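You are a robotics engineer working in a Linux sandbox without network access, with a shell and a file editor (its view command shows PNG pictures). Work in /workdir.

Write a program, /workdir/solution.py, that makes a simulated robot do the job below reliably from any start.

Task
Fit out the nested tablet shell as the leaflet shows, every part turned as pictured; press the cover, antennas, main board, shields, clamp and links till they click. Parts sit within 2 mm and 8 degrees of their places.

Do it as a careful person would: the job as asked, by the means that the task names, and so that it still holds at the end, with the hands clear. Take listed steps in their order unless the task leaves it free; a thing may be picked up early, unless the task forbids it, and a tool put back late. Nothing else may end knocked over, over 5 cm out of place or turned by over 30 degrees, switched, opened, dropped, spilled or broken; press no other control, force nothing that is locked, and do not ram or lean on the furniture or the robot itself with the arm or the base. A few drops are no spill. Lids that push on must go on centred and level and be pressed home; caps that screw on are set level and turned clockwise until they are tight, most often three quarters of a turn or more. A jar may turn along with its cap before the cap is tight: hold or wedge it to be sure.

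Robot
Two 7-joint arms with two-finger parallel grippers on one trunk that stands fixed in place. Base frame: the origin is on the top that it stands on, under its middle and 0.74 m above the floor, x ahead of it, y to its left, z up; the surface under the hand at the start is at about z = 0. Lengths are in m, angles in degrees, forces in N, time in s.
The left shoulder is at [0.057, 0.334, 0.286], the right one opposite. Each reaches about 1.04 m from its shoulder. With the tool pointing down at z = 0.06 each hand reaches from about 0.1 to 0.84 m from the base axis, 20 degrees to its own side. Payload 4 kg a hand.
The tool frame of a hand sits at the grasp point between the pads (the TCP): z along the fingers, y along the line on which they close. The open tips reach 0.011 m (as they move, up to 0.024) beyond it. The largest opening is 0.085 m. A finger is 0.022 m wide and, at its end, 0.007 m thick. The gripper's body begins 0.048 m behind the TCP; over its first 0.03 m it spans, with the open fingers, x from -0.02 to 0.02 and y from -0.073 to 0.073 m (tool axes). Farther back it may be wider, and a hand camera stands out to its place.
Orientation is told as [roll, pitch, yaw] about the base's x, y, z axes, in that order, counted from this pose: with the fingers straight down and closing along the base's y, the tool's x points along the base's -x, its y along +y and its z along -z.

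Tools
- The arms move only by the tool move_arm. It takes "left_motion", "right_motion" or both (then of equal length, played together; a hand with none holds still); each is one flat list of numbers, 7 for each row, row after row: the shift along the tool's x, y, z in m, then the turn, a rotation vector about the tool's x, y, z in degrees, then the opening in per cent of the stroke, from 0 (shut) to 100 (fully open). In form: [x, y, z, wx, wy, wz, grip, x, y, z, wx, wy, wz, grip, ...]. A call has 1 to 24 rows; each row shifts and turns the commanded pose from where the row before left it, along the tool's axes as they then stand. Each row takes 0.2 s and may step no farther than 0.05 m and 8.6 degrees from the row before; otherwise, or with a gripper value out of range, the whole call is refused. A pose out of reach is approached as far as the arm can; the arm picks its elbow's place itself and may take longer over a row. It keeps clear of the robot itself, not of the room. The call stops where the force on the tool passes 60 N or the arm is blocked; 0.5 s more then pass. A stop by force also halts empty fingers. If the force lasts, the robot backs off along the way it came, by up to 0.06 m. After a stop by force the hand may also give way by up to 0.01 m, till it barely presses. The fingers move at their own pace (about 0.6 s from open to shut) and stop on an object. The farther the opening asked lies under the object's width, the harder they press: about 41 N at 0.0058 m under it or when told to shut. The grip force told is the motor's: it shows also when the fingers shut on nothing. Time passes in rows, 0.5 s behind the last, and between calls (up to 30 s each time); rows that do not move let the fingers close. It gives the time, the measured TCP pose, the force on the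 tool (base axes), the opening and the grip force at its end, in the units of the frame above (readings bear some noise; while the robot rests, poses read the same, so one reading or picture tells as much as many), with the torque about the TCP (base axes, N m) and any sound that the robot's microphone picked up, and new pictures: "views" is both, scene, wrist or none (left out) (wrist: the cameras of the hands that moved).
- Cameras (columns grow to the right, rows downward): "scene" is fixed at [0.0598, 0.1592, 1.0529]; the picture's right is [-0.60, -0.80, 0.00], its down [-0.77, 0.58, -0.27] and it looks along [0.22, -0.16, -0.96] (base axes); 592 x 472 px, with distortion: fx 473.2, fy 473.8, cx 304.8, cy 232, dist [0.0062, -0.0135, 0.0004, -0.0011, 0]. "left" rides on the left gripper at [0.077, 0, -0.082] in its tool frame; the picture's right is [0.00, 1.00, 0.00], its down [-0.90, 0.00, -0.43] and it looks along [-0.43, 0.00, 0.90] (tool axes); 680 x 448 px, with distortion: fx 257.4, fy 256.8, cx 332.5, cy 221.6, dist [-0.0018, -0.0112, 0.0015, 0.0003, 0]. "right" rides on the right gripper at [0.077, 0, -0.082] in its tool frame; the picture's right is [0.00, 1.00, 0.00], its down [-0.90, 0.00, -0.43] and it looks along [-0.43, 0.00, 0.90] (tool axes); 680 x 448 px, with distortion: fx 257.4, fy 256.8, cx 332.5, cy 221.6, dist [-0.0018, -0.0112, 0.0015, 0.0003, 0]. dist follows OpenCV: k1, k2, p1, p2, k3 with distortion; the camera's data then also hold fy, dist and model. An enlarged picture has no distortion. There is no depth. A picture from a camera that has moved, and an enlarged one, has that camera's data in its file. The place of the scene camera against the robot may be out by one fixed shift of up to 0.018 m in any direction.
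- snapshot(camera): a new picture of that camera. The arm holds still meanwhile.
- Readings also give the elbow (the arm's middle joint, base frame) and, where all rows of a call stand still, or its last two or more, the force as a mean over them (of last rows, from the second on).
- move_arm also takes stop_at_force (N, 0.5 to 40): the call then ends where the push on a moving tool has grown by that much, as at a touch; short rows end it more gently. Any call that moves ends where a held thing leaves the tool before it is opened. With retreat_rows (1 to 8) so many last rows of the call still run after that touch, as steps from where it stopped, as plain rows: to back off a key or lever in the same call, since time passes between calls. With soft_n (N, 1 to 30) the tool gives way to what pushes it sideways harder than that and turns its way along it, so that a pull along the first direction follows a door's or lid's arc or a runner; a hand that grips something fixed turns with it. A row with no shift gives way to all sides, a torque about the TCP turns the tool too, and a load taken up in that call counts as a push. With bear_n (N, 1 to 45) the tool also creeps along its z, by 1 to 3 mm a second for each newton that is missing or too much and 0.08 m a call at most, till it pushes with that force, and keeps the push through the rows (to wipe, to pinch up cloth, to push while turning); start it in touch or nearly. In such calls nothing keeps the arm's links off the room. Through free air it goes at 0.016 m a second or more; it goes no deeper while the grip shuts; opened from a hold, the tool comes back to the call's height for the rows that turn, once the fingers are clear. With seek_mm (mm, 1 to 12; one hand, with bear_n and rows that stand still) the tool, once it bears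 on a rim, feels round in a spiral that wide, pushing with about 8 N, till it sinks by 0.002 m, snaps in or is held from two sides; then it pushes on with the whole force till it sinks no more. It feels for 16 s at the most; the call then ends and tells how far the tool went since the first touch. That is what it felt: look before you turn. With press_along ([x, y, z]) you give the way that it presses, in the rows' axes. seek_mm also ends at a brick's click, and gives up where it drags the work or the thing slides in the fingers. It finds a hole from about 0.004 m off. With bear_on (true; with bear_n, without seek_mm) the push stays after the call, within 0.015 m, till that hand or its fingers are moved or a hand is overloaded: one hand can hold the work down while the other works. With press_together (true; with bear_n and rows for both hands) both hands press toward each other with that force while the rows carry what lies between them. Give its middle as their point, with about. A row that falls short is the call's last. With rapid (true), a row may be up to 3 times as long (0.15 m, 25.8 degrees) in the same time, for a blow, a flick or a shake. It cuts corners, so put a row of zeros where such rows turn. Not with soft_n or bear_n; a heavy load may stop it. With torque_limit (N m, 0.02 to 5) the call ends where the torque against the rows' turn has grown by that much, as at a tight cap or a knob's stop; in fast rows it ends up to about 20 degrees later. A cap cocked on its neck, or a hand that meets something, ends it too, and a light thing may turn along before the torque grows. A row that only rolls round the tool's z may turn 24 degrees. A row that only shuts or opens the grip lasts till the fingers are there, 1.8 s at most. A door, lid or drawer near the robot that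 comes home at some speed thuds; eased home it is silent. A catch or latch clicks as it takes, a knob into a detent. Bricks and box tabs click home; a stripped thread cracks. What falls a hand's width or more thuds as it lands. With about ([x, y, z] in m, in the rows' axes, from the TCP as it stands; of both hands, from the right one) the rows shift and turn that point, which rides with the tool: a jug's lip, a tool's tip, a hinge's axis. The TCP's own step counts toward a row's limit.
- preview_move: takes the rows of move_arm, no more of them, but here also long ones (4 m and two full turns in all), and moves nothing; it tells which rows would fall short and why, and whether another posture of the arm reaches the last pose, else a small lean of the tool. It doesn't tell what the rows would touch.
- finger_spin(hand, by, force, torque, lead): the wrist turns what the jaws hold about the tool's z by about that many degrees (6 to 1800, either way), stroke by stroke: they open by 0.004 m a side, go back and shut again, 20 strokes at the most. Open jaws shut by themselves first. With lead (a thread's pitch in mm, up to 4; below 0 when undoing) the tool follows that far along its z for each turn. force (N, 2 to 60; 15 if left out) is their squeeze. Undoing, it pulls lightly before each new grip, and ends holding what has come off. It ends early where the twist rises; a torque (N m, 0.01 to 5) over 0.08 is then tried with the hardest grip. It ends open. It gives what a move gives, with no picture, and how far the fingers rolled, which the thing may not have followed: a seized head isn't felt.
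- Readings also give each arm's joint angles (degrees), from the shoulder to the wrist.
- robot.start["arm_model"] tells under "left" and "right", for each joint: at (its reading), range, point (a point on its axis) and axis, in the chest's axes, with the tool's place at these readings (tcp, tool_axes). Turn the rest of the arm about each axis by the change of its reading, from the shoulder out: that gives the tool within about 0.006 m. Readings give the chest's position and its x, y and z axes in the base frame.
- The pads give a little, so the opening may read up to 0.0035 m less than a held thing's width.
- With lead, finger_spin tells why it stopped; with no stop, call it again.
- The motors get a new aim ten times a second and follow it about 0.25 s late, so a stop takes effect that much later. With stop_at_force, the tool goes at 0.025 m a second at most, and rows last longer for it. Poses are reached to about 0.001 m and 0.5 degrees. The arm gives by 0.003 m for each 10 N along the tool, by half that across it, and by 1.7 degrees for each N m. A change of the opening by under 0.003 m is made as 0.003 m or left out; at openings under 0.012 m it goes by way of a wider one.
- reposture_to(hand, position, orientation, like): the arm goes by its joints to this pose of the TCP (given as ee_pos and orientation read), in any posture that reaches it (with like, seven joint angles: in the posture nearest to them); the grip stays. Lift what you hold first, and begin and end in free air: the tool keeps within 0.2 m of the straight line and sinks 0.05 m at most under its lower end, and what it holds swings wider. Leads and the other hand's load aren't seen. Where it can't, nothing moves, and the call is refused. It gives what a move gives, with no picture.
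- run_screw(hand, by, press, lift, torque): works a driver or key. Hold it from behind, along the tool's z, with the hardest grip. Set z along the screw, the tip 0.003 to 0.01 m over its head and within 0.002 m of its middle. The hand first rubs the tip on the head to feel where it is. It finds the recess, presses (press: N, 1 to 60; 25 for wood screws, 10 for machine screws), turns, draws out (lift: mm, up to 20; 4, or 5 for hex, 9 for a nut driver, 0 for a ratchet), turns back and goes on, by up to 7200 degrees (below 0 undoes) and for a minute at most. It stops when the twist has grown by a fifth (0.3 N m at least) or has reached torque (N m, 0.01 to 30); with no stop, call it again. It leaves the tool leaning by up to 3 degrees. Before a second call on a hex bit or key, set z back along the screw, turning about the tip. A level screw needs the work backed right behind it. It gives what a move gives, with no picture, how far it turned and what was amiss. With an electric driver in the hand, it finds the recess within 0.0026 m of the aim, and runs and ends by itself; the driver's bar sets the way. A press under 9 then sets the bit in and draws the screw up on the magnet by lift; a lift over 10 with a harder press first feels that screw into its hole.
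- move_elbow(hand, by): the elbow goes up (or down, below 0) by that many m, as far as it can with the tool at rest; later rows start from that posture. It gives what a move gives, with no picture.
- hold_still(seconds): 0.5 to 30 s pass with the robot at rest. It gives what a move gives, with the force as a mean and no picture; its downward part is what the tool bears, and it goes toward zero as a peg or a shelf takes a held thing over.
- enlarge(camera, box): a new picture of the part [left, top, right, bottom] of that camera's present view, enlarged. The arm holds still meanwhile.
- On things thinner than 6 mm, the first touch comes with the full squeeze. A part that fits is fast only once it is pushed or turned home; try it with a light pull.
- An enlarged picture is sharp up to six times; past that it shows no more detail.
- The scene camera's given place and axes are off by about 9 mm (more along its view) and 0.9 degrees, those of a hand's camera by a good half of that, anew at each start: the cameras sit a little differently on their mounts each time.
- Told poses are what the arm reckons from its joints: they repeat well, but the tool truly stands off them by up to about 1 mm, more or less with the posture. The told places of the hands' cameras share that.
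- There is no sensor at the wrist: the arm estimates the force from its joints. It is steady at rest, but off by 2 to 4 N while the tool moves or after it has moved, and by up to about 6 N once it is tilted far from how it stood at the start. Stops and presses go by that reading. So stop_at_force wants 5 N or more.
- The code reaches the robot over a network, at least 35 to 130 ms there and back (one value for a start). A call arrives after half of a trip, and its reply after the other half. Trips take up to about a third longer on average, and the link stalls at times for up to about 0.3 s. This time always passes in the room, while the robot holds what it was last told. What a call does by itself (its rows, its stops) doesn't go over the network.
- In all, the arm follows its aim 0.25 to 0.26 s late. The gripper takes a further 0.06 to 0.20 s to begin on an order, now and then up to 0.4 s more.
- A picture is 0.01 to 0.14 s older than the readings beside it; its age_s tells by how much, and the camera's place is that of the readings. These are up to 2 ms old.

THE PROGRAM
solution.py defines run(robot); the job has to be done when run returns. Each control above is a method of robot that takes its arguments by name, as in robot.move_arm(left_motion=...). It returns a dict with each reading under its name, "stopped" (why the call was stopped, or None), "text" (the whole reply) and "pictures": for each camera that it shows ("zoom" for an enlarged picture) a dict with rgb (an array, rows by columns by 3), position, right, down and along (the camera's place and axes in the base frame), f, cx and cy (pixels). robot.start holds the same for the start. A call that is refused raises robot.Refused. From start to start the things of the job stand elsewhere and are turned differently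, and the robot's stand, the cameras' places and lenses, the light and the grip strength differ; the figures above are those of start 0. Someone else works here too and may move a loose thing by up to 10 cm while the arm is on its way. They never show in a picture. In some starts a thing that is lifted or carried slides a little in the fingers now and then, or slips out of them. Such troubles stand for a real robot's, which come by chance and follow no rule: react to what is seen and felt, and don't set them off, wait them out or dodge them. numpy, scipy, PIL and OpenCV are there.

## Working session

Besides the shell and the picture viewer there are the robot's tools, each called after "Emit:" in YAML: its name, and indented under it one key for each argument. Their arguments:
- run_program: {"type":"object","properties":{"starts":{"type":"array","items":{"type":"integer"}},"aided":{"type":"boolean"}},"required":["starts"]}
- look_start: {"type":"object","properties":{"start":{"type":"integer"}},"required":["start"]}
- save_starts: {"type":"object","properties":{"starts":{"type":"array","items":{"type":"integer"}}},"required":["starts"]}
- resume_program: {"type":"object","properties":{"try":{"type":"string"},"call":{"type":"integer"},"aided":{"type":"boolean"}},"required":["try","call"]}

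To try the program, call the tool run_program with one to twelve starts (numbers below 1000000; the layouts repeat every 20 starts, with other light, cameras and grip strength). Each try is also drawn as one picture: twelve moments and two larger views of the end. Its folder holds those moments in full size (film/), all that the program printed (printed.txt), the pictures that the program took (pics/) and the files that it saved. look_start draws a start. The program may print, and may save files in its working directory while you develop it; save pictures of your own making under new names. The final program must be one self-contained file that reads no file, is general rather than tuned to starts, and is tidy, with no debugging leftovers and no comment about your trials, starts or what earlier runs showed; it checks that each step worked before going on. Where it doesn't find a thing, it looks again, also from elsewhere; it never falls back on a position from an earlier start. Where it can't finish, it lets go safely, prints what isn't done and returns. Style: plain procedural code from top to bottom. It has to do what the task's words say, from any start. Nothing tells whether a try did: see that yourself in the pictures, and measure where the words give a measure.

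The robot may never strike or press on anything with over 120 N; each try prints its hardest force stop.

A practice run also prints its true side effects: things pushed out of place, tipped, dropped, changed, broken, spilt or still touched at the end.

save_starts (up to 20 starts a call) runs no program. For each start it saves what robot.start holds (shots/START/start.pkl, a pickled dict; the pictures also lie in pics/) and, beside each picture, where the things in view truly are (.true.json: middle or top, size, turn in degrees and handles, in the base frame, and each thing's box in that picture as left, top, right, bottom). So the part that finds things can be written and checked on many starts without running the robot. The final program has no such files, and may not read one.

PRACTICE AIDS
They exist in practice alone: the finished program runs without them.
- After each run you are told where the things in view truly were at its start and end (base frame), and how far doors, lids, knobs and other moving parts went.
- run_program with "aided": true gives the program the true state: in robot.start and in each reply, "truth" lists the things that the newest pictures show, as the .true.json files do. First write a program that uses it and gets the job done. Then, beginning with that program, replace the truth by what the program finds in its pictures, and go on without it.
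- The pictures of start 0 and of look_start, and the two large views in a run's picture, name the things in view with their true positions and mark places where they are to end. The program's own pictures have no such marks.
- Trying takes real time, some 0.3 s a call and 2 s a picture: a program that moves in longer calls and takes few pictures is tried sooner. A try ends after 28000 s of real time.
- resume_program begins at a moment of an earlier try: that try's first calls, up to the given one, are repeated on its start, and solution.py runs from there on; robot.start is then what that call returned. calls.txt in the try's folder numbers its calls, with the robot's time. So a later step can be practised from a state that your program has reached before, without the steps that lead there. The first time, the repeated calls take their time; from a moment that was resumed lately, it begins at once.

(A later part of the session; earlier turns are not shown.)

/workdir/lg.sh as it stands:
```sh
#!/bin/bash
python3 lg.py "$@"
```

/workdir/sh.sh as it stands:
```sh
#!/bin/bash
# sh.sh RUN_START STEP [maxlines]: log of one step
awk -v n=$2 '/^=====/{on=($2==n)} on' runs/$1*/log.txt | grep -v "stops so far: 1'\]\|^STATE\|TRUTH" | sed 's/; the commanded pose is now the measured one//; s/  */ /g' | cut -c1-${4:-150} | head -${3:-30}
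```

Emit:
run_program:
  starts: [81,82,83,84,85,86,88,90,92,97,99,91]
  aided: true

```text
start 81: the program ran to its end; ended at 1441 s after 1215 calls; force stops 0; side effects: none; picture: runs/033_start81/film.png
truly, at the start (base frame, m): kitted charging board middle [0.366, -0.322, 0.015], turned 72.0 degrees; vibration motor middle [0.226, -0.143, 0.016], turned -108.0 degrees; headphone jack middle [0.206, -0.203, 0.016], turned 164.0 degrees; volume key block middle [0.227, -0.292, 0.016], turned -22.0 degrees; rear camera middle [0.193, 0.344, 0.016], turned -77.0 degrees; front camera middle [0.182, 0.427, 0.016], turned -91.0 degrees; battery cell middle [0.336, -0.174, 0.015], turned -106.0 degrees; speaker box middle [0.279, -0.128, 0.016], turned -105.0 degrees; battery cell middle [0.296, -0.291, 0.015], turned -110.0 degrees; speaker box middle [0.263, -0.186, 0.016], turned -16.0 degrees; port cover middle [0.241, -0.24, 0.015], turned -111.0 degrees; ribbon clamp middle [0.225, 0.471, 0.016], turned -87.0 degrees; main board middle [0.33, 0.351, 0.015], turned -81.0 degrees; large shield middle [0.35, 0.43, 0.012], turned 7.0 degrees; small shield middle [0.342, 0.497, 0.012], turned -86.0 degrees; antenna middle [0.244, 0.336, 0.016], turned -80.0 degrees
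truly, at the end (base frame, m): kitted charging board middle [0.27, -0.023, 0.015], turned 90.0 degrees; vibration motor middle [0.208, 0.032, 0.016], turned -108.0 degrees; headphone jack middle [0.333, 0.032, 0.016], turned -90.0 degrees; volume key block middle [0.333, 0.096, 0.016], turned -90.0 degrees; rear camera middle [0.329, 0.176, 0.017], turned -90.0 degrees; front camera middle [0.211, 0.176, 0.017], turned -90.0 degrees; battery cell middle [0.239, 0.061, 0.016], turned -90.0 degrees; speaker box middle [0.323, -0.01, 0.016], turned -90.0 degrees; battery cell middle [0.301, 0.061, 0.016], turned -90.0 degrees; speaker box middle [0.217, -0.01, 0.016], turned -90.0 degrees; port cover middle [0.27, -0.028, 0.018], turned -90.0 degrees; ribbon clamp middle [0.27, 0.117, 0.017], turned 90.0 degrees; main board middle [0.27, 0.153, 0.017], turned -90.0 degrees; large shield middle [0.294, 0.156, 0.019], turned 90.0 degrees; small shield middle [0.248, 0.156, 0.019], turned -90.0 degrees; antenna middle [0.211, 0.142, 0.016], turned -90.0 degrees

start 82: the program ran to its end; ended at 1599 s after 1384 calls; force stops 0; side effects: none; picture: runs/033_start82/film.png
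truly, at the start (base frame, m): kitted charging board middle [0.388, -0.379, 0.015], turned 95.0 degrees; headphone jack middle [0.195, -0.33, 0.016], turned -173.0 degrees; volume key block middle [0.248, -0.404, 0.016], turned 1.0 degrees; rear camera middle [0.278, 0.333, 0.016], turned -94.0 degrees; front camera middle [0.293, 0.416, 0.016], turned -108.0 degrees; battery cell middle [0.304, -0.253, 0.015], turned -83.0 degrees; speaker box middle [0.234, -0.233, 0.016], turned -82.0 degrees; battery cell middle [0.312, -0.377, 0.015], turned -87.0 degrees; speaker box middle [0.241, -0.292, 0.016], turned 7.0 degrees; port cover middle [0.242, -0.351, 0.015], turned -88.0 degrees; ribbon clamp middle [0.347, 0.445, 0.016], turned -104.0 degrees; main board middle [0.412, 0.299, 0.015], turned -98.0 degrees; large shield middle [0.454, 0.369, 0.012], turned -10.0 degrees; small shield middle [0.467, 0.436, 0.012], turned -103.0 degrees; antenna middle [0.325, 0.311, 0.016], turned -97.0 degrees; battery link middle [0.393, 0.384, 0.014], turned -96.0 degrees
truly, at the end (base frame, m): kitted charging board middle [0.32, -0.073, 0.015], turned 91.0 degrees; vibration motor middle [0.258, -0.018, 0.016], turned 67.0 degrees; headphone jack middle [0.383, -0.018, 0.016], turned -90.0 degrees; volume key block middle [0.383, 0.046, 0.016], turned -90.0 degrees; rear camera middle [0.379, 0.126, 0.017], turned -90.0 degrees; front camera middle [0.261, 0.126, 0.017], turned -90.0 degrees; battery cell middle [0.289, 0.011, 0.016], turned -90.0 degrees; speaker box middle [0.373, -0.06, 0.016], turned -89.0 degrees; battery cell middle [0.351, 0.011, 0.016], turned -90.0 degrees; speaker box middle [0.267, -0.06, 0.016], turned 90.0 degrees; port cover middle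 [0.32, -0.079, 0.018], turned -90.0 degrees; ribbon clamp middle [0.32, 0.067, 0.017], turned -90.0 degrees; main board middle [0.32, 0.103, 0.017], turned -90.0 degrees; large shield middle [0.344, 0.106, 0.019], turned -90.0 degrees; small shield middle [0.298, 0.106, 0.019], turned -90.0 degrees; antenna middle [0.379, 0.092, 0.016], turned -90.0 degrees

start 83: the program ran to its end; ended at 1653 s after 1420 calls; force stops 0; side effects: none; picture: runs/033_start83/film.png
truly, at the start (base frame, m): kitted charging board middle [0.343, -0.611, 0.015], turned 84.0 degrees; vibration motor middle [0.169, -0.465, 0.016], turned -96.0 degrees; headphone jack middle [0.162, -0.529, 0.016], turned 176.0 degrees; volume key block middle [0.201, -0.611, 0.016], turned -10.0 degrees; rear camera middle [0.103, 0.074, 0.016], turned -102.0 degrees; front camera middle [0.129, 0.154, 0.016], turned -116.0 degrees; battery cell middle [0.283, -0.472, 0.015], turned -94.0 degrees; speaker box middle [0.217, -0.44, 0.016], turned -93.0 degrees; battery cell middle [0.268, -0.595, 0.015], turned -98.0 degrees; speaker box middle [0.214, -0.5, 0.016], turned -4.0 degrees; port cover middle [0.204, -0.557, 0.015], turned -99.0 degrees; ribbon clamp middle [0.186, 0.175, 0.016], turned -112.0 degrees; main board middle [0.23, 0.022, 0.015], turned -106.0 degrees; large shield middle [0.282, 0.085, 0.012], turned -18.0 degrees; small shield middle [0.303, 0.15, 0.012], turned -111.0 degrees; antenna middle [0.146, 0.046, 0.016], turned -105.0 degrees
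truly, at the end (base frame, m): kitted charging board middle [0.271, -0.322, 0.015], turned 90.0 degrees; vibration motor middle [0.209, -0.268, 0.016], turned -96.0 degrees; headphone jack middle [0.334, -0.268, 0.016], turned -90.0 degrees; volume key block middle [0.334, -0.204, 0.016], turned -91.0 degrees; rear camera middle [0.329, -0.124, 0.017], turned -92.0 degrees; front camera middle [0.212, -0.124, 0.017], turned -90.0 degrees; battery cell middle [0.24, -0.239, 0.016], turned -90.0 degrees; speaker box middle [0.323, -0.31, 0.016], turned -90.0 degrees; battery cell middle [0.301, -0.239, 0.016], turned -90.0 degrees; speaker box middle [0.217, -0.31, 0.016], turned 90.0 degrees; port cover middle [0.271, -0.328, 0.018], turned 90.0 degrees; ribbon clamp middle [0.27, -0.183, 0.017], turned -90.0 degrees; main board middle [0.27, -0.147, 0.017], turned -90.0 degrees; large shield middle [0.294, -0.144, 0.019], turned -90.0 degrees; small shield middle [0.248, -0.144, 0.019], turned -90.0 degrees; antenna middle [0.211, -0.158, 0.016], turned -90.0 degrees

start 84: the program ran to its end; ended at 1551 s after 1221 calls; force stops 0; side effects: none; picture: runs/033_start84/film.png
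truly, at the start (base frame, m): kitted charging board middle [0.421, -0.283, 0.015], turned 89.0 degrees; vibration motor middle [0.235, -0.153, 0.016], turned -91.0 degrees; headphone jack middle [0.233, -0.217, 0.016], turned -179.0 degrees; volume key block middle [0.279, -0.295, 0.016], turned -5.0 degrees; rear camera middle [0.188, 0.399, 0.016], turned -98.0 degrees; front camera middle [0.208, 0.481, 0.016], turned -112.0 degrees; battery cell middle [0.349, -0.15, 0.015], turned -89.0 degrees; speaker box middle [0.281, -0.123, 0.016], turned -88.0 degrees; battery cell middle [0.345, -0.274, 0.015], turned -93.0 degrees; speaker box middle [0.282, -0.183, 0.016], turned 1.0 degrees; port cover middle [0.277, -0.241, 0.015], turned -94.0 degrees; ribbon clamp middle [0.264, 0.506, 0.016], turned -108.0 degrees; main board middle [0.318, 0.356, 0.015], turned -102.0 degrees; large shield middle [0.366, 0.423, 0.012], turned -14.0 degrees; small shield middle [0.382, 0.489, 0.012], turned -107.0 degrees; antenna middle [0.233, 0.373, 0.016], turned -101.0 degrees
truly, at the end (base frame, m): kitted charging board middle [0.27, 0.027, 0.015], turned 90.0 degrees; vibration motor middle [0.208, 0.082, 0.016], turned -57.0 degrees; headphone jack middle [0.334, 0.083, 0.018], turned -98.0 degrees; volume key block middle [0.333, 0.146, 0.016], turned -90.0 degrees; rear camera middle [0.329, 0.225, 0.017], turned -90.0 degrees; front camera middle [0.211, 0.226, 0.017], turned -90.0 degrees; battery cell middle [0.239, 0.111, 0.016], turned -90.0 degrees; speaker box middle [0.323, 0.039, 0.016], turned -90.0 degrees; battery cell middle [0.301, 0.111, 0.016], turned -90.0 degrees; speaker box middle [0.217, 0.04, 0.016], turned 90.0 degrees; port cover middle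 [0.27, 0.022, 0.018], turned -90.0 degrees; ribbon clamp middle [0.27, 0.167, 0.017], turned -90.0 degrees; main board middle [0.27, 0.203, 0.017], turned -90.0 degrees; large shield middle [0.294, 0.206, 0.019], turned -90.0 degrees; small shield middle [0.248, 0.206, 0.019], turned -90.0 degrees; antenna middle [0.211, 0.192, 0.016], turned -90.0 degrees

start 85: the program ran to its end; ended at 1299 s after 1167 calls; force stops 0; side effects: none; picture: runs/033_start85/film.png
truly, at the start (base frame, m): kitted charging board middle [0.338, -0.37, 0.015], turned 76.0 degrees; vibration motor middle [0.186, -0.2, 0.016], turned -104.0 degrees; headphone jack middle [0.17, -0.262, 0.016], turned 168.0 degrees; volume key block middle [0.197, -0.349, 0.016], turned -18.0 degrees; rear camera middle [0.201, 0.278, 0.016], turned -94.0 degrees; front camera middle [0.215, 0.361, 0.016], turned -108.0 degrees; battery cell middle [0.298, -0.224, 0.015], turned -102.0 degrees; speaker box middle [0.238, -0.182, 0.016], turned -101.0 degrees; battery cell middle [0.266, -0.344, 0.015], turned -106.0 degrees; speaker box middle [0.225, -0.241, 0.016], turned -12.0 degrees; port cover middle [0.208, -0.296, 0.015], turned -107.0 degrees; ribbon clamp middle [0.269, 0.391, 0.016], turned -104.0 degrees; main board middle [0.334, 0.245, 0.015], turned -98.0 degrees; large shield middle [0.377, 0.315, 0.012], turned -10.0 degrees; small shield middle [0.388, 0.382, 0.012], turned -103.0 degrees; antenna middle [0.248, 0.256, 0.016], turned -97.0 degrees
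truly, at the end (base frame, m): kitted charging board middle [0.32, -0.072, 0.015], turned 90.0 degrees; vibration motor middle [0.258, -0.018, 0.016], turned -104.0 degrees; headphone jack middle [0.383, -0.018, 0.016], turned -90.0 degrees; volume key block middle [0.383, 0.046, 0.016], turned -90.0 degrees; rear camera middle [0.379, 0.126, 0.017], turned -90.0 degrees; front camera middle [0.261, 0.126, 0.017], turned -89.0 degrees; battery cell middle [0.289, 0.011, 0.016], turned -90.0 degrees; speaker box middle [0.373, -0.06, 0.016], turned -90.0 degrees; battery cell middle [0.351, 0.011, 0.016], turned -90.0 degrees; speaker box middle [0.267, -0.06, 0.016], turned -90.0 degrees; port cover middle [0.32, -0.078, 0.018], turned -90.0 degrees; ribbon clamp middle [0.32, 0.067, 0.017], turned -90.0 degrees; main board middle [0.32, 0.103, 0.017], turned -90.0 degrees; large shield middle [0.344, 0.106, 0.019], turned -90.0 degrees; small shield middle [0.298, 0.106, 0.019], turned -89.0 degrees; antenna middle [0.261, 0.092, 0.016], turned -90.0 degrees

start 86: the program ran to its end; ended at 1444 s after 1181 calls; force stops 0; side effects: none; picture: runs/033_start86/film.png
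truly, at the start (base frame, m): kitted charging board middle [0.397, -0.349, 0.015], turned 116.0 degrees; volume key block middle [0.276, -0.424, 0.016], turned 22.0 degrees; rear camera middle [0.229, 0.325, 0.016], turned -99.0 degrees; front camera middle [0.25, 0.406, 0.016], turned -113.0 degrees; battery cell middle [0.272, -0.263, 0.015], turned -62.0 degrees; speaker box middle [0.2, -0.27, 0.016], turned -61.0 degrees; battery cell middle [0.325, -0.375, 0.015], turned -66.0 degrees; speaker box middle [0.228, -0.323, 0.016], turned 28.0 degrees; port cover middle [0.25, -0.376, 0.015], turned -67.0 degrees; ribbon clamp middle [0.307, 0.43, 0.016], turned -109.0 degrees; main board middle [0.358, 0.28, 0.015], turned -103.0 degrees; large shield middle [0.407, 0.345, 0.012], turned -15.0 degrees; small shield middle [0.425, 0.411, 0.012], turned -108.0 degrees; antenna middle [0.273, 0.298, 0.016], turned -102.0 degrees; battery link middle [0.347, 0.366, 0.014], turned -101.0 degrees; antenna middle [0.287, 0.359, 0.016], turned -17.0 degrees
truly, at the end (base frame, m): kitted charging board middle [0.319, -0.072, 0.015], turned 91.0 degrees; vibration motor middle [0.257, -0.018, 0.016], turned 88.0 degrees; headphone jack middle [0.382, -0.018, 0.016], turned -90.0 degrees; volume key block middle [0.382, 0.046, 0.016], turned -90.0 degrees; rear camera middle [0.379, 0.126, 0.017], turned -90.0 degrees; front camera middle [0.261, 0.126, 0.017], turned -90.0 degrees; battery cell middle [0.289, 0.011, 0.016], turned -90.0 degrees; speaker box middle [0.372, -0.06, 0.016], turned -90.0 degrees; battery cell middle [0.351, 0.011, 0.016], turned -90.0 degrees; speaker box middle [0.267, -0.06, 0.016], turned 90.0 degrees; port cover middle [0.32,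 -0.078, 0.018], turned -90.0 degrees; ribbon clamp middle [0.32, 0.067, 0.017], turned -90.0 degrees; main board middle [0.32, 0.103, 0.017], turned -90.0 degrees; large shield middle [0.344, 0.106, 0.019], turned 90.0 degrees; small shield middle [0.298, 0.106, 0.019], turned -89.0 degrees; antenna middle [0.379, 0.092, 0.016], turned -90.0 degrees

start 88: the program ran to its end; ended at 1614 s after 1330 calls; force stops 0; side effects: none; picture: runs/033_start88/film.png
truly, at the start (base frame, m): kitted charging board middle [0.307, -0.58, 0.015], turned 121.0 degrees; vibration motor middle [0.08, -0.568, 0.016], turned -59.0 degrees; headphone jack middle [0.113, -0.623, 0.016], turned -147.0 degrees; volume key block middle [0.193, -0.665, 0.016], turned 27.0 degrees; rear camera middle [0.176, -0.015, 0.016], turned -69.0 degrees; front camera middle [0.155, 0.066, 0.016], turned -83.0 degrees; battery cell middle [0.175, -0.505, 0.015], turned -57.0 degrees; speaker box middle [0.104, -0.518, 0.016], turned -56.0 degrees; battery cell middle [0.238, -0.612, 0.015], turned -61.0 degrees; speaker box middle [0.137, -0.569, 0.016], turned 33.0 degrees; port cover middle [0.163, -0.62, 0.015], turned -62.0 degrees; ribbon clamp middle [0.192, 0.115, 0.016], turned -79.0 degrees; main board middle [0.311, 0.01, 0.015], turned -73.0 degrees; large shield middle [0.321, 0.091, 0.012], turned 15.0 degrees; small shield middle [0.304, 0.157, 0.012], turned -78.0 degrees; antenna middle [0.228, -0.016, 0.016], turned -72.0 degrees
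truly, at the end (base frame, m): kitted charging board middle [0.271, -0.322, 0.015], turned 90.0 degrees; vibration motor middle [0.208, -0.268, 0.016], turned -53.0 degrees; headphone jack middle [0.333, -0.268, 0.016], turned -90.0 degrees; volume key block middle [0.334, -0.204, 0.016], turned -90.0 degrees; rear camera middle [0.329, -0.124, 0.017], turned -89.0 degrees; front camera middle [0.211, -0.124, 0.017], turned -90.0 degrees; battery cell middle [0.24, -0.239, 0.016], turned -90.0 degrees; speaker box middle [0.217, -0.31, 0.016], turned 90.0 degrees; battery cell middle [0.302, -0.239, 0.016], turned -90.0 degrees; speaker box middle [0.323, -0.31, 0.016], turned 90.0 degrees; port cover middle [0.271, -0.328, 0.018], turned -90.0 degrees; ribbon clamp middle [0.27, -0.183, 0.017], turned -90.0 degrees; main board middle [0.27, -0.147, 0.017], turned -90.0 degrees; large shield middle [0.294, -0.144, 0.019], turned 90.0 degrees; small shield middle [0.248, -0.144, 0.019], turned -90.0 degrees; antenna middle [0.211, -0.158, 0.016], turned -90.0 degrees

start 90: the program ran to its end; ended at 1354 s after 1154 calls; force stops 0; side effects: none; picture: runs/033_start90/film.png
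truly, at the start (base frame, m): kitted charging board middle [0.364, -0.115, 0.015], turned 116.0 degrees; headphone jack middle [0.166, -0.141, 0.016], turned -152.0 degrees; volume key block middle [0.243, -0.19, 0.016], turned 22.0 degrees; rear camera middle [0.227, 0.442, 0.016], turned -74.0 degrees; front camera middle [0.211, 0.524, 0.016], turned -88.0 degrees; battery cell middle [0.239, -0.029, 0.015], turned -62.0 degrees; speaker box middle [0.167, -0.035, 0.016], turned -61.0 degrees; battery cell middle [0.292, -0.141, 0.015], turned -66.0 degrees; speaker box middle [0.195, -0.088, 0.016], turned 28.0 degrees; port cover middle [0.217, -0.142, 0.015], turned -67.0 degrees; ribbon clamp middle [0.252, 0.57, 0.016], turned -84.0 degrees; main board middle [0.363, 0.457, 0.015], turned -78.0 degrees; large shield middle [0.379, 0.537, 0.012], turned 10.0 degrees; small shield middle [0.367, 0.604, 0.012], turned -83.0 degrees; antenna middle [0.278, 0.437, 0.016], turned -77.0 degrees; battery link middle [0.316, 0.53, 0.014], turned -76.0 degrees
truly, at the end (base frame, m): kitted charging board middle [0.321, 0.128, 0.015], turned 90.0 degrees; vibration motor middle [0.258, 0.182, 0.016], turned -66.0 degrees; headphone jack middle [0.383, 0.182, 0.016], turned -90.0 degrees; volume key block middle [0.383, 0.246, 0.016], turned -90.0 degrees; rear camera middle [0.379, 0.326, 0.017], turned -90.0 degrees; front camera middle [0.261, 0.326, 0.017], turned -90.0 degrees; battery cell middle [0.289, 0.211, 0.016], turned -90.0 degrees; speaker box middle [0.267, 0.14, 0.016], turned -90.0 degrees; battery cell middle [0.351, 0.211, 0.016], turned -90.0 degrees; speaker box middle [0.373, 0.14, 0.016], turned 90.0 degrees; port cover middle [0.32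, 0.122, 0.018], turned -90.0 degrees; ribbon clamp middle [0.32, 0.267, 0.017], turned -90.0 degrees; main board middle [0.32, 0.303, 0.017], turned -90.0 degrees; large shield middle [0.344, 0.306, 0.019], turned 90.0 degrees; small shield middle [0.298, 0.306, 0.019], turned -90.0 degrees; antenna middle [0.261, 0.292, 0.016], turned -90.0 degrees

start 92: the program ran to its end; ended at 1544 s after 1300 calls; force stops 1, the hardest at 60 N; side effects: none; picture: runs/033_start92/film.png
truly, at the start (base frame, m): kitted charging board middle [0.374, -0.376, 0.015], turned 98.0 degrees; rear camera middle [0.224, 0.243, 0.016], turned -89.0 degrees; front camera middle [0.232, 0.327, 0.016], turned -103.0 degrees; battery cell middle [0.282, -0.255, 0.015], turned -80.0 degrees; speaker box middle [0.211, -0.239, 0.016], turned -79.0 degrees; battery cell middle [0.297, -0.378, 0.015], turned -84.0 degrees; speaker box middle [0.221, -0.299, 0.016], turned 10.0 degrees; ribbon clamp middle [0.283, 0.36, 0.016], turned -99.0 degrees; main board middle [0.359, 0.22, 0.015], turned -93.0 degrees; large shield middle [0.396, 0.293, 0.012], turned -5.0 degrees; small shield middle [0.403, 0.361, 0.012], turned -98.0 degrees; antenna middle [0.272, 0.225, 0.016], turned -92.0 degrees; battery link middle [0.334, 0.303, 0.014], turned -91.0 degrees; antenna middle [0.276, 0.286, 0.016], turned -7.0 degrees; battery link middle [0.341, 0.375, 0.014], turned -100.0 degrees; leaflet middle [0.591, -0.027, 0.133], turned -92.0 degrees
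truly, at the end (base frame, m): kitted charging board middle [0.32, -0.122, 0.015], turned 90.0 degrees; vibration motor middle [0.258, -0.068, 0.016], turned 75.0 degrees; headphone jack middle [0.383, -0.068, 0.016], turned -90.0 degrees; volume key block middle [0.383, -0.004, 0.016], turned -90.0 degrees; rear camera middle [0.379, 0.076, 0.017], turned -90.0 degrees; front camera middle [0.261, 0.076, 0.017], turned -90.0 degrees; battery cell middle [0.289, -0.039, 0.016], turned -90.0 degrees; speaker box middle [0.373, -0.11, 0.016], turned -90.0 degrees; battery cell middle [0.351, -0.039, 0.016], turned -90.0 degrees; speaker box middle [0.267, -0.11, 0.016], turned 90.0 degrees; port cover middle [0.32, -0.128, 0.018], turned -90.0 degrees; ribbon clamp middle [0.32, 0.017, 0.017], turned -90.0 degrees; main board middle [0.32, 0.053, 0.017], turned -90.0 degrees; large shield middle [0.344, 0.056, 0.019], turned -90.0 degrees; small shield middle [0.298, 0.056, 0.019], turned -90.0 degrees; antenna middle [0.261, 0.042, 0.016], turned -90.0 degrees

start 97: the program ran to its end; ended at 1283 s after 1119 calls; force stops 0; side effects: none; picture: runs/033_start97/film.png
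truly, at the start (base frame, m): kitted charging board middle [0.367, -0.314, 0.015], turned 68.0 degrees; vibration motor middle [0.242, -0.124, 0.016], turned -112.0 degrees; headphone jack middle [0.216, -0.183, 0.016], turned 160.0 degrees; volume key block middle [0.23, -0.273, 0.016], turned -26.0 degrees; rear camera middle [0.257, 0.375, 0.016], turned -85.0 degrees; front camera middle [0.259, 0.459, 0.016], turned -99.0 degrees; battery cell middle [0.349, -0.164, 0.015], turned -110.0 degrees; speaker box middle [0.296, -0.114, 0.016], turned -109.0 degrees; battery cell middle [0.3, -0.278, 0.015], turned -114.0 degrees; speaker box middle [0.275, -0.17, 0.016], turned -20.0 degrees; port cover middle [0.249, -0.223, 0.015], turned -115.0 degrees; ribbon clamp middle [0.308, 0.496, 0.016], turned -95.0 degrees; main board middle [0.394, 0.362, 0.015], turned -89.0 degrees; large shield middle [0.425, 0.437, 0.012], turned -1.0 degrees; small shield middle [0.427, 0.505, 0.012], turned -94.0 degrees; antenna middle [0.307, 0.36, 0.016], turned -88.0 degrees
truly, at the end (base frame, m): kitted charging board middle [0.32, 0.027, 0.015], turned 89.0 degrees; vibration motor middle [0.258, 0.081, 0.016], turned -106.0 degrees; headphone jack middle [0.383, 0.082, 0.016], turned -90.0 degrees; volume key block middle [0.383, 0.146, 0.016], turned -90.0 degrees; rear camera middle [0.379, 0.226, 0.017], turned -90.0 degrees; front camera middle [0.261, 0.226, 0.017], turned -89.0 degrees; battery cell middle [0.351, 0.111, 0.016], turned -90.0 degrees; speaker box middle [0.374, 0.04, 0.016], turned -90.0 degrees; battery cell middle [0.289, 0.111, 0.016], turned -90.0 degrees; speaker box middle [0.268, 0.039, 0.016], turned -90.0 degrees; port cover middle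 [0.32, 0.022, 0.018], turned -90.0 degrees; ribbon clamp middle [0.32, 0.167, 0.017], turned -90.0 degrees; main board middle [0.32, 0.203, 0.017], turned -90.0 degrees; large shield middle [0.344, 0.206, 0.019], turned 90.0 degrees; small shield middle [0.298, 0.206, 0.019], turned -90.0 degrees; antenna middle [0.379, 0.192, 0.016], turned -90.0 degrees

start 99: the program ran to its end; ended at 1816 s after 1456 calls; force stops 0; side effects: none; picture: runs/033_start99/film.png
truly, at the start (base frame, m): kitted charging board middle [0.378, -0.379, 0.015], turned 100.0 degrees; headphone jack middle [0.181, -0.348, 0.016], turned -168.0 degrees; volume key block middle [0.241, -0.417, 0.016], turned 6.0 degrees; rear camera middle [0.185, 0.284, 0.016], turned -73.0 degrees; front camera middle [0.169, 0.366, 0.016], turned -87.0 degrees; battery cell middle [0.283, -0.261, 0.015], turned -78.0 degrees; speaker box middle [0.211, -0.248, 0.016], turned -77.0 degrees; battery cell middle [0.302, -0.384, 0.015], turned -82.0 degrees; speaker box middle [0.223, -0.306, 0.016], turned 12.0 degrees; port cover middle [0.23, -0.364, 0.015], turned -83.0 degrees; ribbon clamp middle [0.208, 0.413, 0.016], turned -83.0 degrees; main board middle [0.321, 0.3, 0.015], turned -77.0 degrees; large shield middle [0.336, 0.38, 0.012], turned 11.0 degrees; small shield middle [0.323, 0.447, 0.012], turned -82.0 degrees; antenna middle [0.236, 0.279, 0.016], turned -76.0 degrees; battery link middle [0.273, 0.373, 0.014], turned -75.0 degrees
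truly, at the end (base frame, m): kitted charging board middle [0.32, -0.072, 0.015], turned 91.0 degrees; vibration motor middle [0.258, -0.018, 0.016], turned 71.0 degrees; headphone jack middle [0.383, -0.018, 0.016], turned -91.0 degrees; volume key block middle [0.383, 0.046, 0.016], turned -90.0 degrees; rear camera middle [0.379, 0.126, 0.017], turned 180.0 degrees; front camera middle [0.169, 0.366, 0.016], turned -87.0 degrees; battery cell middle [0.289, 0.011, 0.016], turned -90.0 degrees; speaker box middle [0.373, -0.059, 0.016], turned -90.0 degrees; battery cell middle [0.351, 0.011, 0.016], turned -90.0 degrees; speaker box middle [0.267, -0.06, 0.016], turned -90.0 degrees; port cover middle [0.32, -0.078, 0.018], turned -90.0 degrees; ribbon clamp middle [0.32, 0.067, 0.017], turned -90.0 degrees; main board middle [0.32, 0.103, 0.017], turned -90.0 degrees; large shield middle [0.344, 0.106, 0.019], turned 90.0 degrees; small shield middle [0.298, 0.106, 0.019], turned -90.0 degrees; antenna middle [0.261, 0.092, 0.016], turned -90.0 degrees

start 91: the program ran to its end; ended at 1270 s after 1124 calls; force stops 0; side effects: none; picture: runs/033_start91/film.png
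truly, at the start (base frame, m): kitted charging board middle [0.422, -0.361, 0.015], turned 95.0 degrees; vibration motor middle [0.223, -0.25, 0.016], turned -85.0 degrees; headphone jack middle [0.228, -0.314, 0.016], turned -173.0 degrees; volume key block middle [0.282, -0.387, 0.016], turned 1.0 degrees; rear camera middle [0.241, 0.225, 0.016], turned -57.0 degrees; front camera middle [0.202, 0.299, 0.016], turned -71.0 degrees; battery cell middle [0.337, -0.236, 0.015], turned -83.0 degrees; speaker box middle [0.267, -0.216, 0.016], turned -82.0 degrees; battery cell middle [0.346, -0.359, 0.015], turned -87.0 degrees; speaker box middle [0.274, -0.275, 0.016], turned 7.0 degrees; port cover middle [0.275, -0.334, 0.015], turned -88.0 degrees; ribbon clamp middle [0.228, 0.355, 0.016], turned -67.0 degrees; main board middle [0.367, 0.279, 0.015], turned -61.0 degrees; large shield middle [0.359, 0.36, 0.012], turned 27.0 degrees; small shield middle [0.328, 0.42, 0.012], turned -66.0 degrees; antenna middle [0.292, 0.235, 0.016], turned -60.0 degrees
truly, at the end (base frame, m): kitted charging board middle [0.27, -0.122, 0.015], turned 90.0 degrees; vibration motor middle [0.208, -0.067, 0.016], turned -94.0 degrees; headphone jack middle [0.333, -0.068, 0.016], turned -91.0 degrees; volume key block middle [0.333, -0.004, 0.016], turned -89.0 degrees; rear camera middle [0.329, 0.076, 0.017], turned -90.0 degrees; front camera middle [0.211, 0.076, 0.017], turned 180.0 degrees; battery cell middle [0.301, -0.039, 0.016], turned -90.0 degrees; speaker box middle [0.323, -0.11, 0.016], turned -90.0 degrees; battery cell middle [0.239, -0.039, 0.016], turned -90.0 degrees; speaker box middle [0.217, -0.11, 0.016], turned 90.0 degrees; port cover middle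 [0.27, -0.128, 0.018], turned -90.0 degrees; ribbon clamp middle [0.27, 0.017, 0.017], turned -90.0 degrees; main board middle [0.27, 0.053, 0.017], turned -90.0 degrees; large shield middle [0.294, 0.056, 0.019], turned 90.0 degrees; small shield middle [0.248, 0.056, 0.019], turned -90.0 degrees; antenna middle [0.211, 0.042, 0.016], turned -90.0 degrees
```

```bash
cd /workdir && ./lg.sh 033 | sed 's/ [0-9]*:[lr]\(-\?[0-9]\+\)\?\b//g' | tr -s ' \n' | cut -c1-260
```

```text
## 033_start81 cannot 0 elbow 8 
 7: l-25 <the right hand did not get through (something holds it back)>*2 ok
 8: l-25 <REST [ 19. -31. 0.] 0> l ok
 
 18: l ok <END real 2523s>
 
## 033_start82 cannot 0 elbow 7 
 2: l [222 l held thing left the tool] <the left hand did not get through (stopped in row 4 (left ha> l ok
 
 5: l-10 <REST [19. 31. 0.] 0> l ok
 
 10: l [695 l held thing left the tool] <the left hand did not get through (stopped in row 9 (left ha> l <do not get down beside > l <do not get down beside > l <do not get down beside > r <do not get down beside > r <do not get down beside > r10 <do not get d
 
 18: l ok <END real 2728s>
 
## 033_start83 cannot 0 elbow 11 
 2: r-15 <REST [19. 31. 0.] 0> r ok
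 3: r-20 <no hand gets over > <notthere> <nohand> <no hand gets over >*8 <GAVE UP could not be fitted>
 
 5: r-10 <REST [19. 31. 0.] 0> r ok
 
 16: r <REST [19. 31. 4.] 0> l ok
 
 18: l ok <END real 2719s>
 
## 033_start84 cannot 0 elbow 8 
 0: r <SLID 2 1.5 sup0 0.55 sup 0.72 gap 44.0> ok
 
 6: l <SLID 26 1.5 sup0 0.29 sup 0.63 gap 24.0> [444 l held thing left the tool] <the left hand did not get through (stopped in row 1 (left ha> ok
 
 8: l-25 <REST [ 19. -31. 0.] 0> l ok
 
 17: l [1100 l held thing left the tool] <the left hand did not get through (stopped in row 16 (left h> <OFFSEAT [-3.11 -0.73 0.28] -2.5 tilt 0.0> l ok
 18: l10 ok <END real 2593s>
 
## 033_start85 cannot 0 elbow 4 
 6: r-25 <REST [19. 31. 0.] 45> r ok
 
 18: l ok <END real 2419s>
 
## 033_start86 cannot 0 elbow 8 
 5: l10 <REST [19. 31. 0.] -45> l ok
 
 18: l ok <END real 2555s>
 
## 033_start88 cannot 0 elbow 12 
 1: r-25 <SLID 6 4.5 sup0 0.34 sup 0.62 gap 29.9> ok
 
 3: r-20 <no hand gets over > <notthere>*2 <no hand gets over >*2 <notthere>*2 <no hand gets over >*2 <notthere>*2 <GAVE UP could not be fitted>
 
 16: r-10 <REST [19. 31. 4.] 0> <SLID 76 3.75 sup0 0.52 sup 0.53 gap 44.1> l ok
 
 18: l ok <END real 2714s>
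 
## 033_start90 cannot 0 elbow 10 
 18: l-10 ok <END real 2452s>
 
## 033_start91 cannot 1 elbow 6 
 12: l <SLID 50 -1.75 sup0 0.45 sup 0.78 gap 26.1> ok
 
 18: l-10 ok <END real 2393s>
 
## 033_start92 cannot 0 elbow 5 
 5: l-10 <REST [19. 31. 0.] 0> l ok
 
 10: r <SLID 45 1.5 sup0 0.56 sup 0.75 gap 25.9> ok
 11: r [766 r held thing left the tool] <the right hand did not get through (stopped in row 10 (right> r <did not close on > r <did not close on > l [847 l force on the tool passed its limit at 60 N ] <did not close on > l [880 l held thing left the tool] <the
 
 15: r-10 <SLID 74 4.25 sup0 0.55 sup 0.59 gap 44.1> ok
 
 18: l ok <END real 2685s>
 
## 033_start97 cannot 0 elbow 5 
 0: r <SLID 2 1.75 sup0 0.59 sup 0.68 gap 44.1> ok
 
 18: l ok <END real 2324s>
 
## 033_start99 cannot 10 elbow 11 
 3: l10 <the left hand did not get through (something holds it back)> [313 l force on the tool changed by as much as was] ok
 
 5: l-10 <REST [19. 31. 0.] 0> l ok
 
 7: [REFUSED REFUSED 547 reposture_to it found no way ther] <cannot get there> <the right hand did not get through (something holds it back)>*7 <cannot get there>*2 <GAVE UP could not be fitted>
 
 18: l-20 ok <END real 2792s>
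 
```

```bash
cd /workdir && ./sh.sh 033_start84 5 44 130; ./sh.sh 033_start99 7 12 150
```

```text
===== 5 headphone jack
 exam#20 l sup 0.94/1 [346.4 -37.2] z 12.5 yaw -89 tilt 2.2 moved 0.3 | true [ 0.4 -0.6 0.5] tilt 0
 carry left grip 270 0 [-0. -5. 2.6] drop 0.2 d 577
 conf#21 sup 0.98 [-0. 0.47]
 nudged 2 [-0.29 0.31 0.44] F [ 0.6 0.1 -1.5]
 push [-0.09 0.01 -0.36] F [ 0.3 0.2 -0.9]
 open 9.0 gap 14.1 sq 20.7 F [ 0.3 0.2 -0.7] t=485.4
 hold 22 0.5 sup0 0.68 sup 0.75 gap 14.1
 shell 5 [ 0.52 0.25 -0.04] 0.03
 nudged 12 [ 0.21 -0.33 -0.4 ] F [-0.7 0.6 -1.5]
 push [0.21 0.07 2.2 ] F [-0.5 0.4 2.8]
 open 20.0 gap 20.0 sq 0.0 F [ 0.6 -0.9 -2.2] t=509.7
 exam#23 l sup 0.96/1 [48. 62.8] z 13.0 yaw -0 tilt 2.5 moved 0.2 | true [ 0.4 -0. 0. ] tilt 0
 shell 8 [ 0.45 0.21 -0.08] -0.01
 INSEAT [-0.24 -0.3 -0.4 ] 0.4 tilt 0.0
 nudged 1 [ 0.09 -0.15 0.1 ] F [ 0.4 1. -0.4]
 push [ 0.29 -0.15 1.7 ] F [0.6 1.4 5.6]
 HOME
===== 7 front camera
 ## REFUSED 547 reposture_to it found no way there; nothing moved
 elbow move_elbow right [-58.3, 29.1, -79.4, 55.8, -148.3, -114.7, 174.5] -> [-58.1, 29.3, -79.5, 55.6, -148.2, -114.7, 174.9] t=665 
 ## 556 preview_move t=0 ['(row 6: joint 7 at its end (1 is at the shoulder); short by 0.015 m an']
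 CANNOT right J [-58.1, 29.3, -79.5, 55.6, -148.2, -114.7, 174.9] -> ([233. 301. 71.] yaw 315 lean 0 d 667 az 75) .. ([233. 301. 71.] yaw 315 lean 0 d
 ## 557 preview_move t=0 ['(row 6: joint 7 at its end (1 is at the shoulder); short by 0.038 m an']
 CANNOT right J [-58.1, 29.3, -79.5, 55.6, -148.2, -114.7, 174.9] -> ([233. 343. 71.] yaw 315 lean 0 d 707 az 76) .. ([233. 343. 71.] yaw 315 lean 0 d
 ## 558 preview_move t=0 ['(row 6: joint 6, 7 at its end (1 is at the shoulder); short by 0.017 m']
 CANNOT right J [-58.1, 29.3, -79.5, 55.6, -148.2, -114.7, 174.9] -> ([235. 299. 111.] yaw 315 lean 0 d 672 az 75) .. ([235. 299. 111.] yaw 315 lean 0
 ## 564 preview_move t=0 ['(row 1: joint 7 at its end (1 is at the shoulder); short by 0.003 m an']
 CANNOT right J [56.1, 73.3, -64.7, 49.5, -119.1, -82.9, 169.3] -> ([233. 301. 71.] yaw 315 lean 0 d 667 az 75) .. ([233. 301. 71.] yaw 315 lean 0 d 6
 ## 565 preview_move t=0 ['(row 1: joint 7 at its end (1 is at the shoulder); short by 0.031 m an']
```

```bash
cd /workdir && awk '$2=="right"' runs/033_start99/joints.txt | awk '$1>455 && $1<560' | awk 'NR%3==1' | cut -c1-120; ./sh.sh 033_start99 6 4 130; ./sh.sh 033_start81 7 14 170;  awk '$2=="right"' runs/033_start81/joints.txt | awk '$1>490 && $1<560' | head -8
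```

```text
494 right 0.2446 -0.4749 0.0772 -0.1 0.0 -84.8 -44.9 19.0 -8.0 142.5 8.3 19.0 124.7 0.1529 -0.4299 0.684
503 right 0.2415 -0.4268 0.0493 -0.2 15.0 -84.4 -58.6 30.2 -20.4 140.1 -0.8 22.3 136.3 0.1639 -0.5121 0.651
508 right 0.242 -0.4274 0.0377 -0.1 14.9 -83.8 -57.7 32.6 -19.4 140.5 0.3 19.4 136.1 0.1751 -0.5229 0.6419
511 right 0.3719 0.0458 0.06 0.0 15.1 179.8 44.8 40.4 -20.1 106.1 -133.2 -36.8 81.7 0.2559 -0.1431 0.608
518 right 0.3729 0.0457 0.0435 0.1 15.1 179.8 45.6 42.2 -18.8 106.5 -131.2 -34.8 79.6 0.261 -0.133 0.5988
521 right 0.3725 0.0468 0.0433 0.1 15.1 179.8 45.7 42.3 -18.8 106.3 -131.3 -34.9 79.6 0.2609 -0.132 0.5981
524 right 0.3729 0.0464 0.0407 -0.2 15.0 179.4 45.6 42.5 -18.6 106.6 -130.9 -34.3 78.9 0.262 -0.1321 0.5971
528 right 0.3729 0.0463 0.0649 0.1 15.1 179.8 43.9 40.2 -21.4 105.6 -133.1 -38.0 81.9 0.2577 -0.1471 0.609
539 right 0.3816 0.0449 0.0644 0.2 -0.3 89.6 33.7 44.2 -24.9 94.8 -156.5 -46.1 20.7 0.3061 -0.173 0.5889
542 right 0.3816 0.0455 0.0431 0.0 0.1 89.8 34.6 46.5 -24.0 95.1 -154.7 -44.0 19.3 0.3129 -0.1629 0.577
545 right 0.3815 0.0452 0.1107 -0.1 0.0 89.8 32.1 40.5 -28.2 92.4 -157.2 -52.9 21.3 0.2932 -0.191 0.6079
===== 6 volume keys
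 exam#27 r sup 0.94/1 [446.9 -77.2] z 11.7 yaw 96 tilt 3.1 moved 1.8 | true [ 0.2 -0.1 1.3] tilt 0
 carry right grip 270 15 [-0. -4.2 1.93] drop 1.6 d 262
 conf#28 sup 0.91 [-0.46 0.25]
===== 7 front camera
 exam#28 l sup 1.00/1 [-347.2 -88.3] z 13.2 yaw 89 tilt 0.2 moved 0.3 | true [-0.3 -0.3 -0.2] tilt 0
 carry left grip 270 -25 [-0. -8. 3.4] drop 3.2 d 270
 conf#29 sup 1.00 [-0.12 0.2 ]
 nudged 2 [-0.41 -0.17 -0.06] F [-1.7 -2.3 0.4]
 push [-0.11 0.13 0.54] F [-1.5 -1.6 0. ]
 open 7.0 gap 12.0 sq 16.8 F [-1.5 -1.5 0.1] t=652.0
 hold 30 0.0 sup0 0.80 sup 0.80 gap 12.0
 shell 4 [0.26 0.31 0.07] -0.10
 nudged 4 [-0.06 -0.04 0.26] F [-3.7 -0.6 1.7]
 push [0.34 0.06 0.16] F [-3.2 -1.2 1.3]
 open 18.0 gap 18.5 sq 0.2 F [-3.2 -1.1 1.1] t=668.7
 exam#31 l sup 0.96/1 [-95.9 -58.7] z 13.7 yaw -0 tilt 1.2 moved 0.4 | true [-0.6 0. 0.3] tilt 0
 shell 7 [ 0.34 0.27 -0.09] -0.11
544 right 0.2242 0.1532 0.0865 -0.1 0.5 -94.2 54.2 44.2 -28.1 90.5 24.7 51.1 -5.2 0.236 -0.0972 0.589
545 right 0.2137 0.1799 0.0678 0.0 0.0 -90.2 57.2 48.5 -27.9 85.7 26.2 52.4 -3.5 0.235 -0.0701 0.567
546 right 0.2138 0.1799 0.0686 0.0 0.1 -90.3 57.2 48.3 -27.9 85.8 26.2 52.3 -3.5 0.2338 -0.0711 0.568
548 right 0.216 0.1456 0.1164 0.1 0.4 -90.3 53.4 41.0 -30.1 90.8 23.9 54.3 -1.8 0.2281 -0.114 0.6058
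549 right 0.216 0.1456 0.1166 0.1 0.4 -90.3 53.4 40.9 -30.1 90.9 23.9 54.3 -1.8 0.2281 -0.114 0.6058
551 right 0.2175 0.1109 0.1164 0.1 0.5 -90.3 50.5 37.6 -30.6 97.8 23.7 50.6 -1.3 0.2258 -0.1379 0.621
555 right 0.2116 0.1193 0.0722 0.1 0.1 -90.4 53.5 42.3 -27.9 98.4 26.1 45.7 -4.2 0.232 -0.1081 0.5991
559 right 0.2782 0.1178 0.0717 -0.2 0.1 -90.4 45.8 45.1 -29.6 93.2 27.4 49.0 3.2 0.2709 -0.1221 0.585
```

```bash
cd /workdir && ./sh.sh 033_start81 7 40 170 | tail -n +15; sed -n '543,552p' runs/033_start81/calls.txt | cut -c1-200; cat runs/033_start81/pics/000_scene.json 2>/dev/null | head -c 300; ls runs/033_start81/film runs/033_start81/pics | head -24 | tr '\n' ' '; awk '$2=="left"' runs/033_start81/joints.txt | awk '$1>525 && $1<560'
```

```text
 INSEAT [-0.07 -0.17 -0.25] 0.1 tilt 0.1
 elbow reposture_to left [6.9, 16.8, 44.1, 58.1, -12.5, 109.1, 32.2] -> [-19.8, 15.1, 1.0, 56.7, -0.1, 108.0, 20.6] t=687 
the right hand did not get through (something holds it back); trying again
the right hand did not get through (something holds it back); trying again
 over#8 right at -65 -54 z 114
 exam#32 r sup 0.97/2 [-95.9 -59.3] z 13.6 yaw 90 tilt 2.3 moved 2.0 | true [ 0.3 -0.6 0.4] tilt 0
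 shell 7 [ 0.08 -0.08 0.03] -0.12
 INSEAT [-0.03 -0.42 -0.53] 90.3 tilt 0.0
 nudged 1 [0.35 0.16 0.1 ] F [-1.5 0.6 0.1]
 push [0.15 1.16 2.8 ] F [-1.3 -0.1 4.9]
 HOME
543 686.9 s preview_move
544 693.1 s move_arm
545 694.1 s move_arm
546 694.9 s move_arm
547 695.2 s preview_move
548 697.0 s move_arm
549 697.8 s move_arm
550 698.1 s preview_move
551 698.9 s move_arm
552 700.3 s hold_still
{"position": [-0.1012, -0.1017, 1.0229], "right": [0.3365, -0.9417, 0.0], "down": [-0.8528, -0.3048, -0.424], "along": [0.3993, 0.1427, -0.9057], "f": 567.6, "cx": 304.8, "cy": 232.0, "fy": 568.4, "dist": [0.0062, -0.0135, 0.0004, -0.0011, 0], "model": "radial", "age_s": 0.026}runs/033_start81/film: 00_0s.png 01_56s.png 02_90s.png 03_148s.png 04_239s.png 05_370s.png 06_507s.png 07_730s.png 08_854s.png 09_1052s.png 10_1230s.png 11_1441s.png  runs/033_start81/pics: 000_left.json 000_left.png 000_right.json 000_right.png 000_scene.json 000_scene.png 014_left.json 014_left.png 019_zoom.json 526 left 0.214 0.1759 0.0408 0.0 -25.0 179.8 28.1 36.0 -0.2 129.8 -18.6 38.0 -11.0 0.2809 0.2179 0.6261
527 left 0.214 0.1759 0.0408 0.0 -25.0 179.8 28.1 36.0 -0.2 129.8 -18.6 38.0 -11.0 0.2809 0.2179 0.6261
528 left 0.214 0.1759 0.0408 0.0 -25.0 179.8 28.1 36.0 -0.2 129.8 -18.6 38.0 -11.0 0.2809 0.2179 0.6261
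529 left 0.2135 0.176 0.0643 0.0 -25.0 179.8 28.6 32.0 0.5 129.4 -17.5 42.3 -12.6 0.2579 0.2282 0.6429
531 left 0.2111 0.1159 0.071 0.4 -0.1 -90.0 83.3 24.3 36.9 139.9 -36.2 24.2 -105.3 0.0871 0.1562 0.668
535 left 0.274 0.116 0.0713 -0.3 0.1 -90.1 72.5 27.8 36.8 132.2 -34.4 29.7 -98.0 0.1262 0.142 0.656
540 left 0.2735 0.1163 0.1105 0.0 -0.1 -90.1 79.0 21.9 43.9 130.3 -26.0 36.4 -105.7 0.0981 0.1731 0.675
541 left 0.4428 0.4733 0.4802 0.0 0.2 179.6 6.9 16.8 44.1 58.1 -12.5 109.1 32.2 0.186 0.3219 0.6871
```

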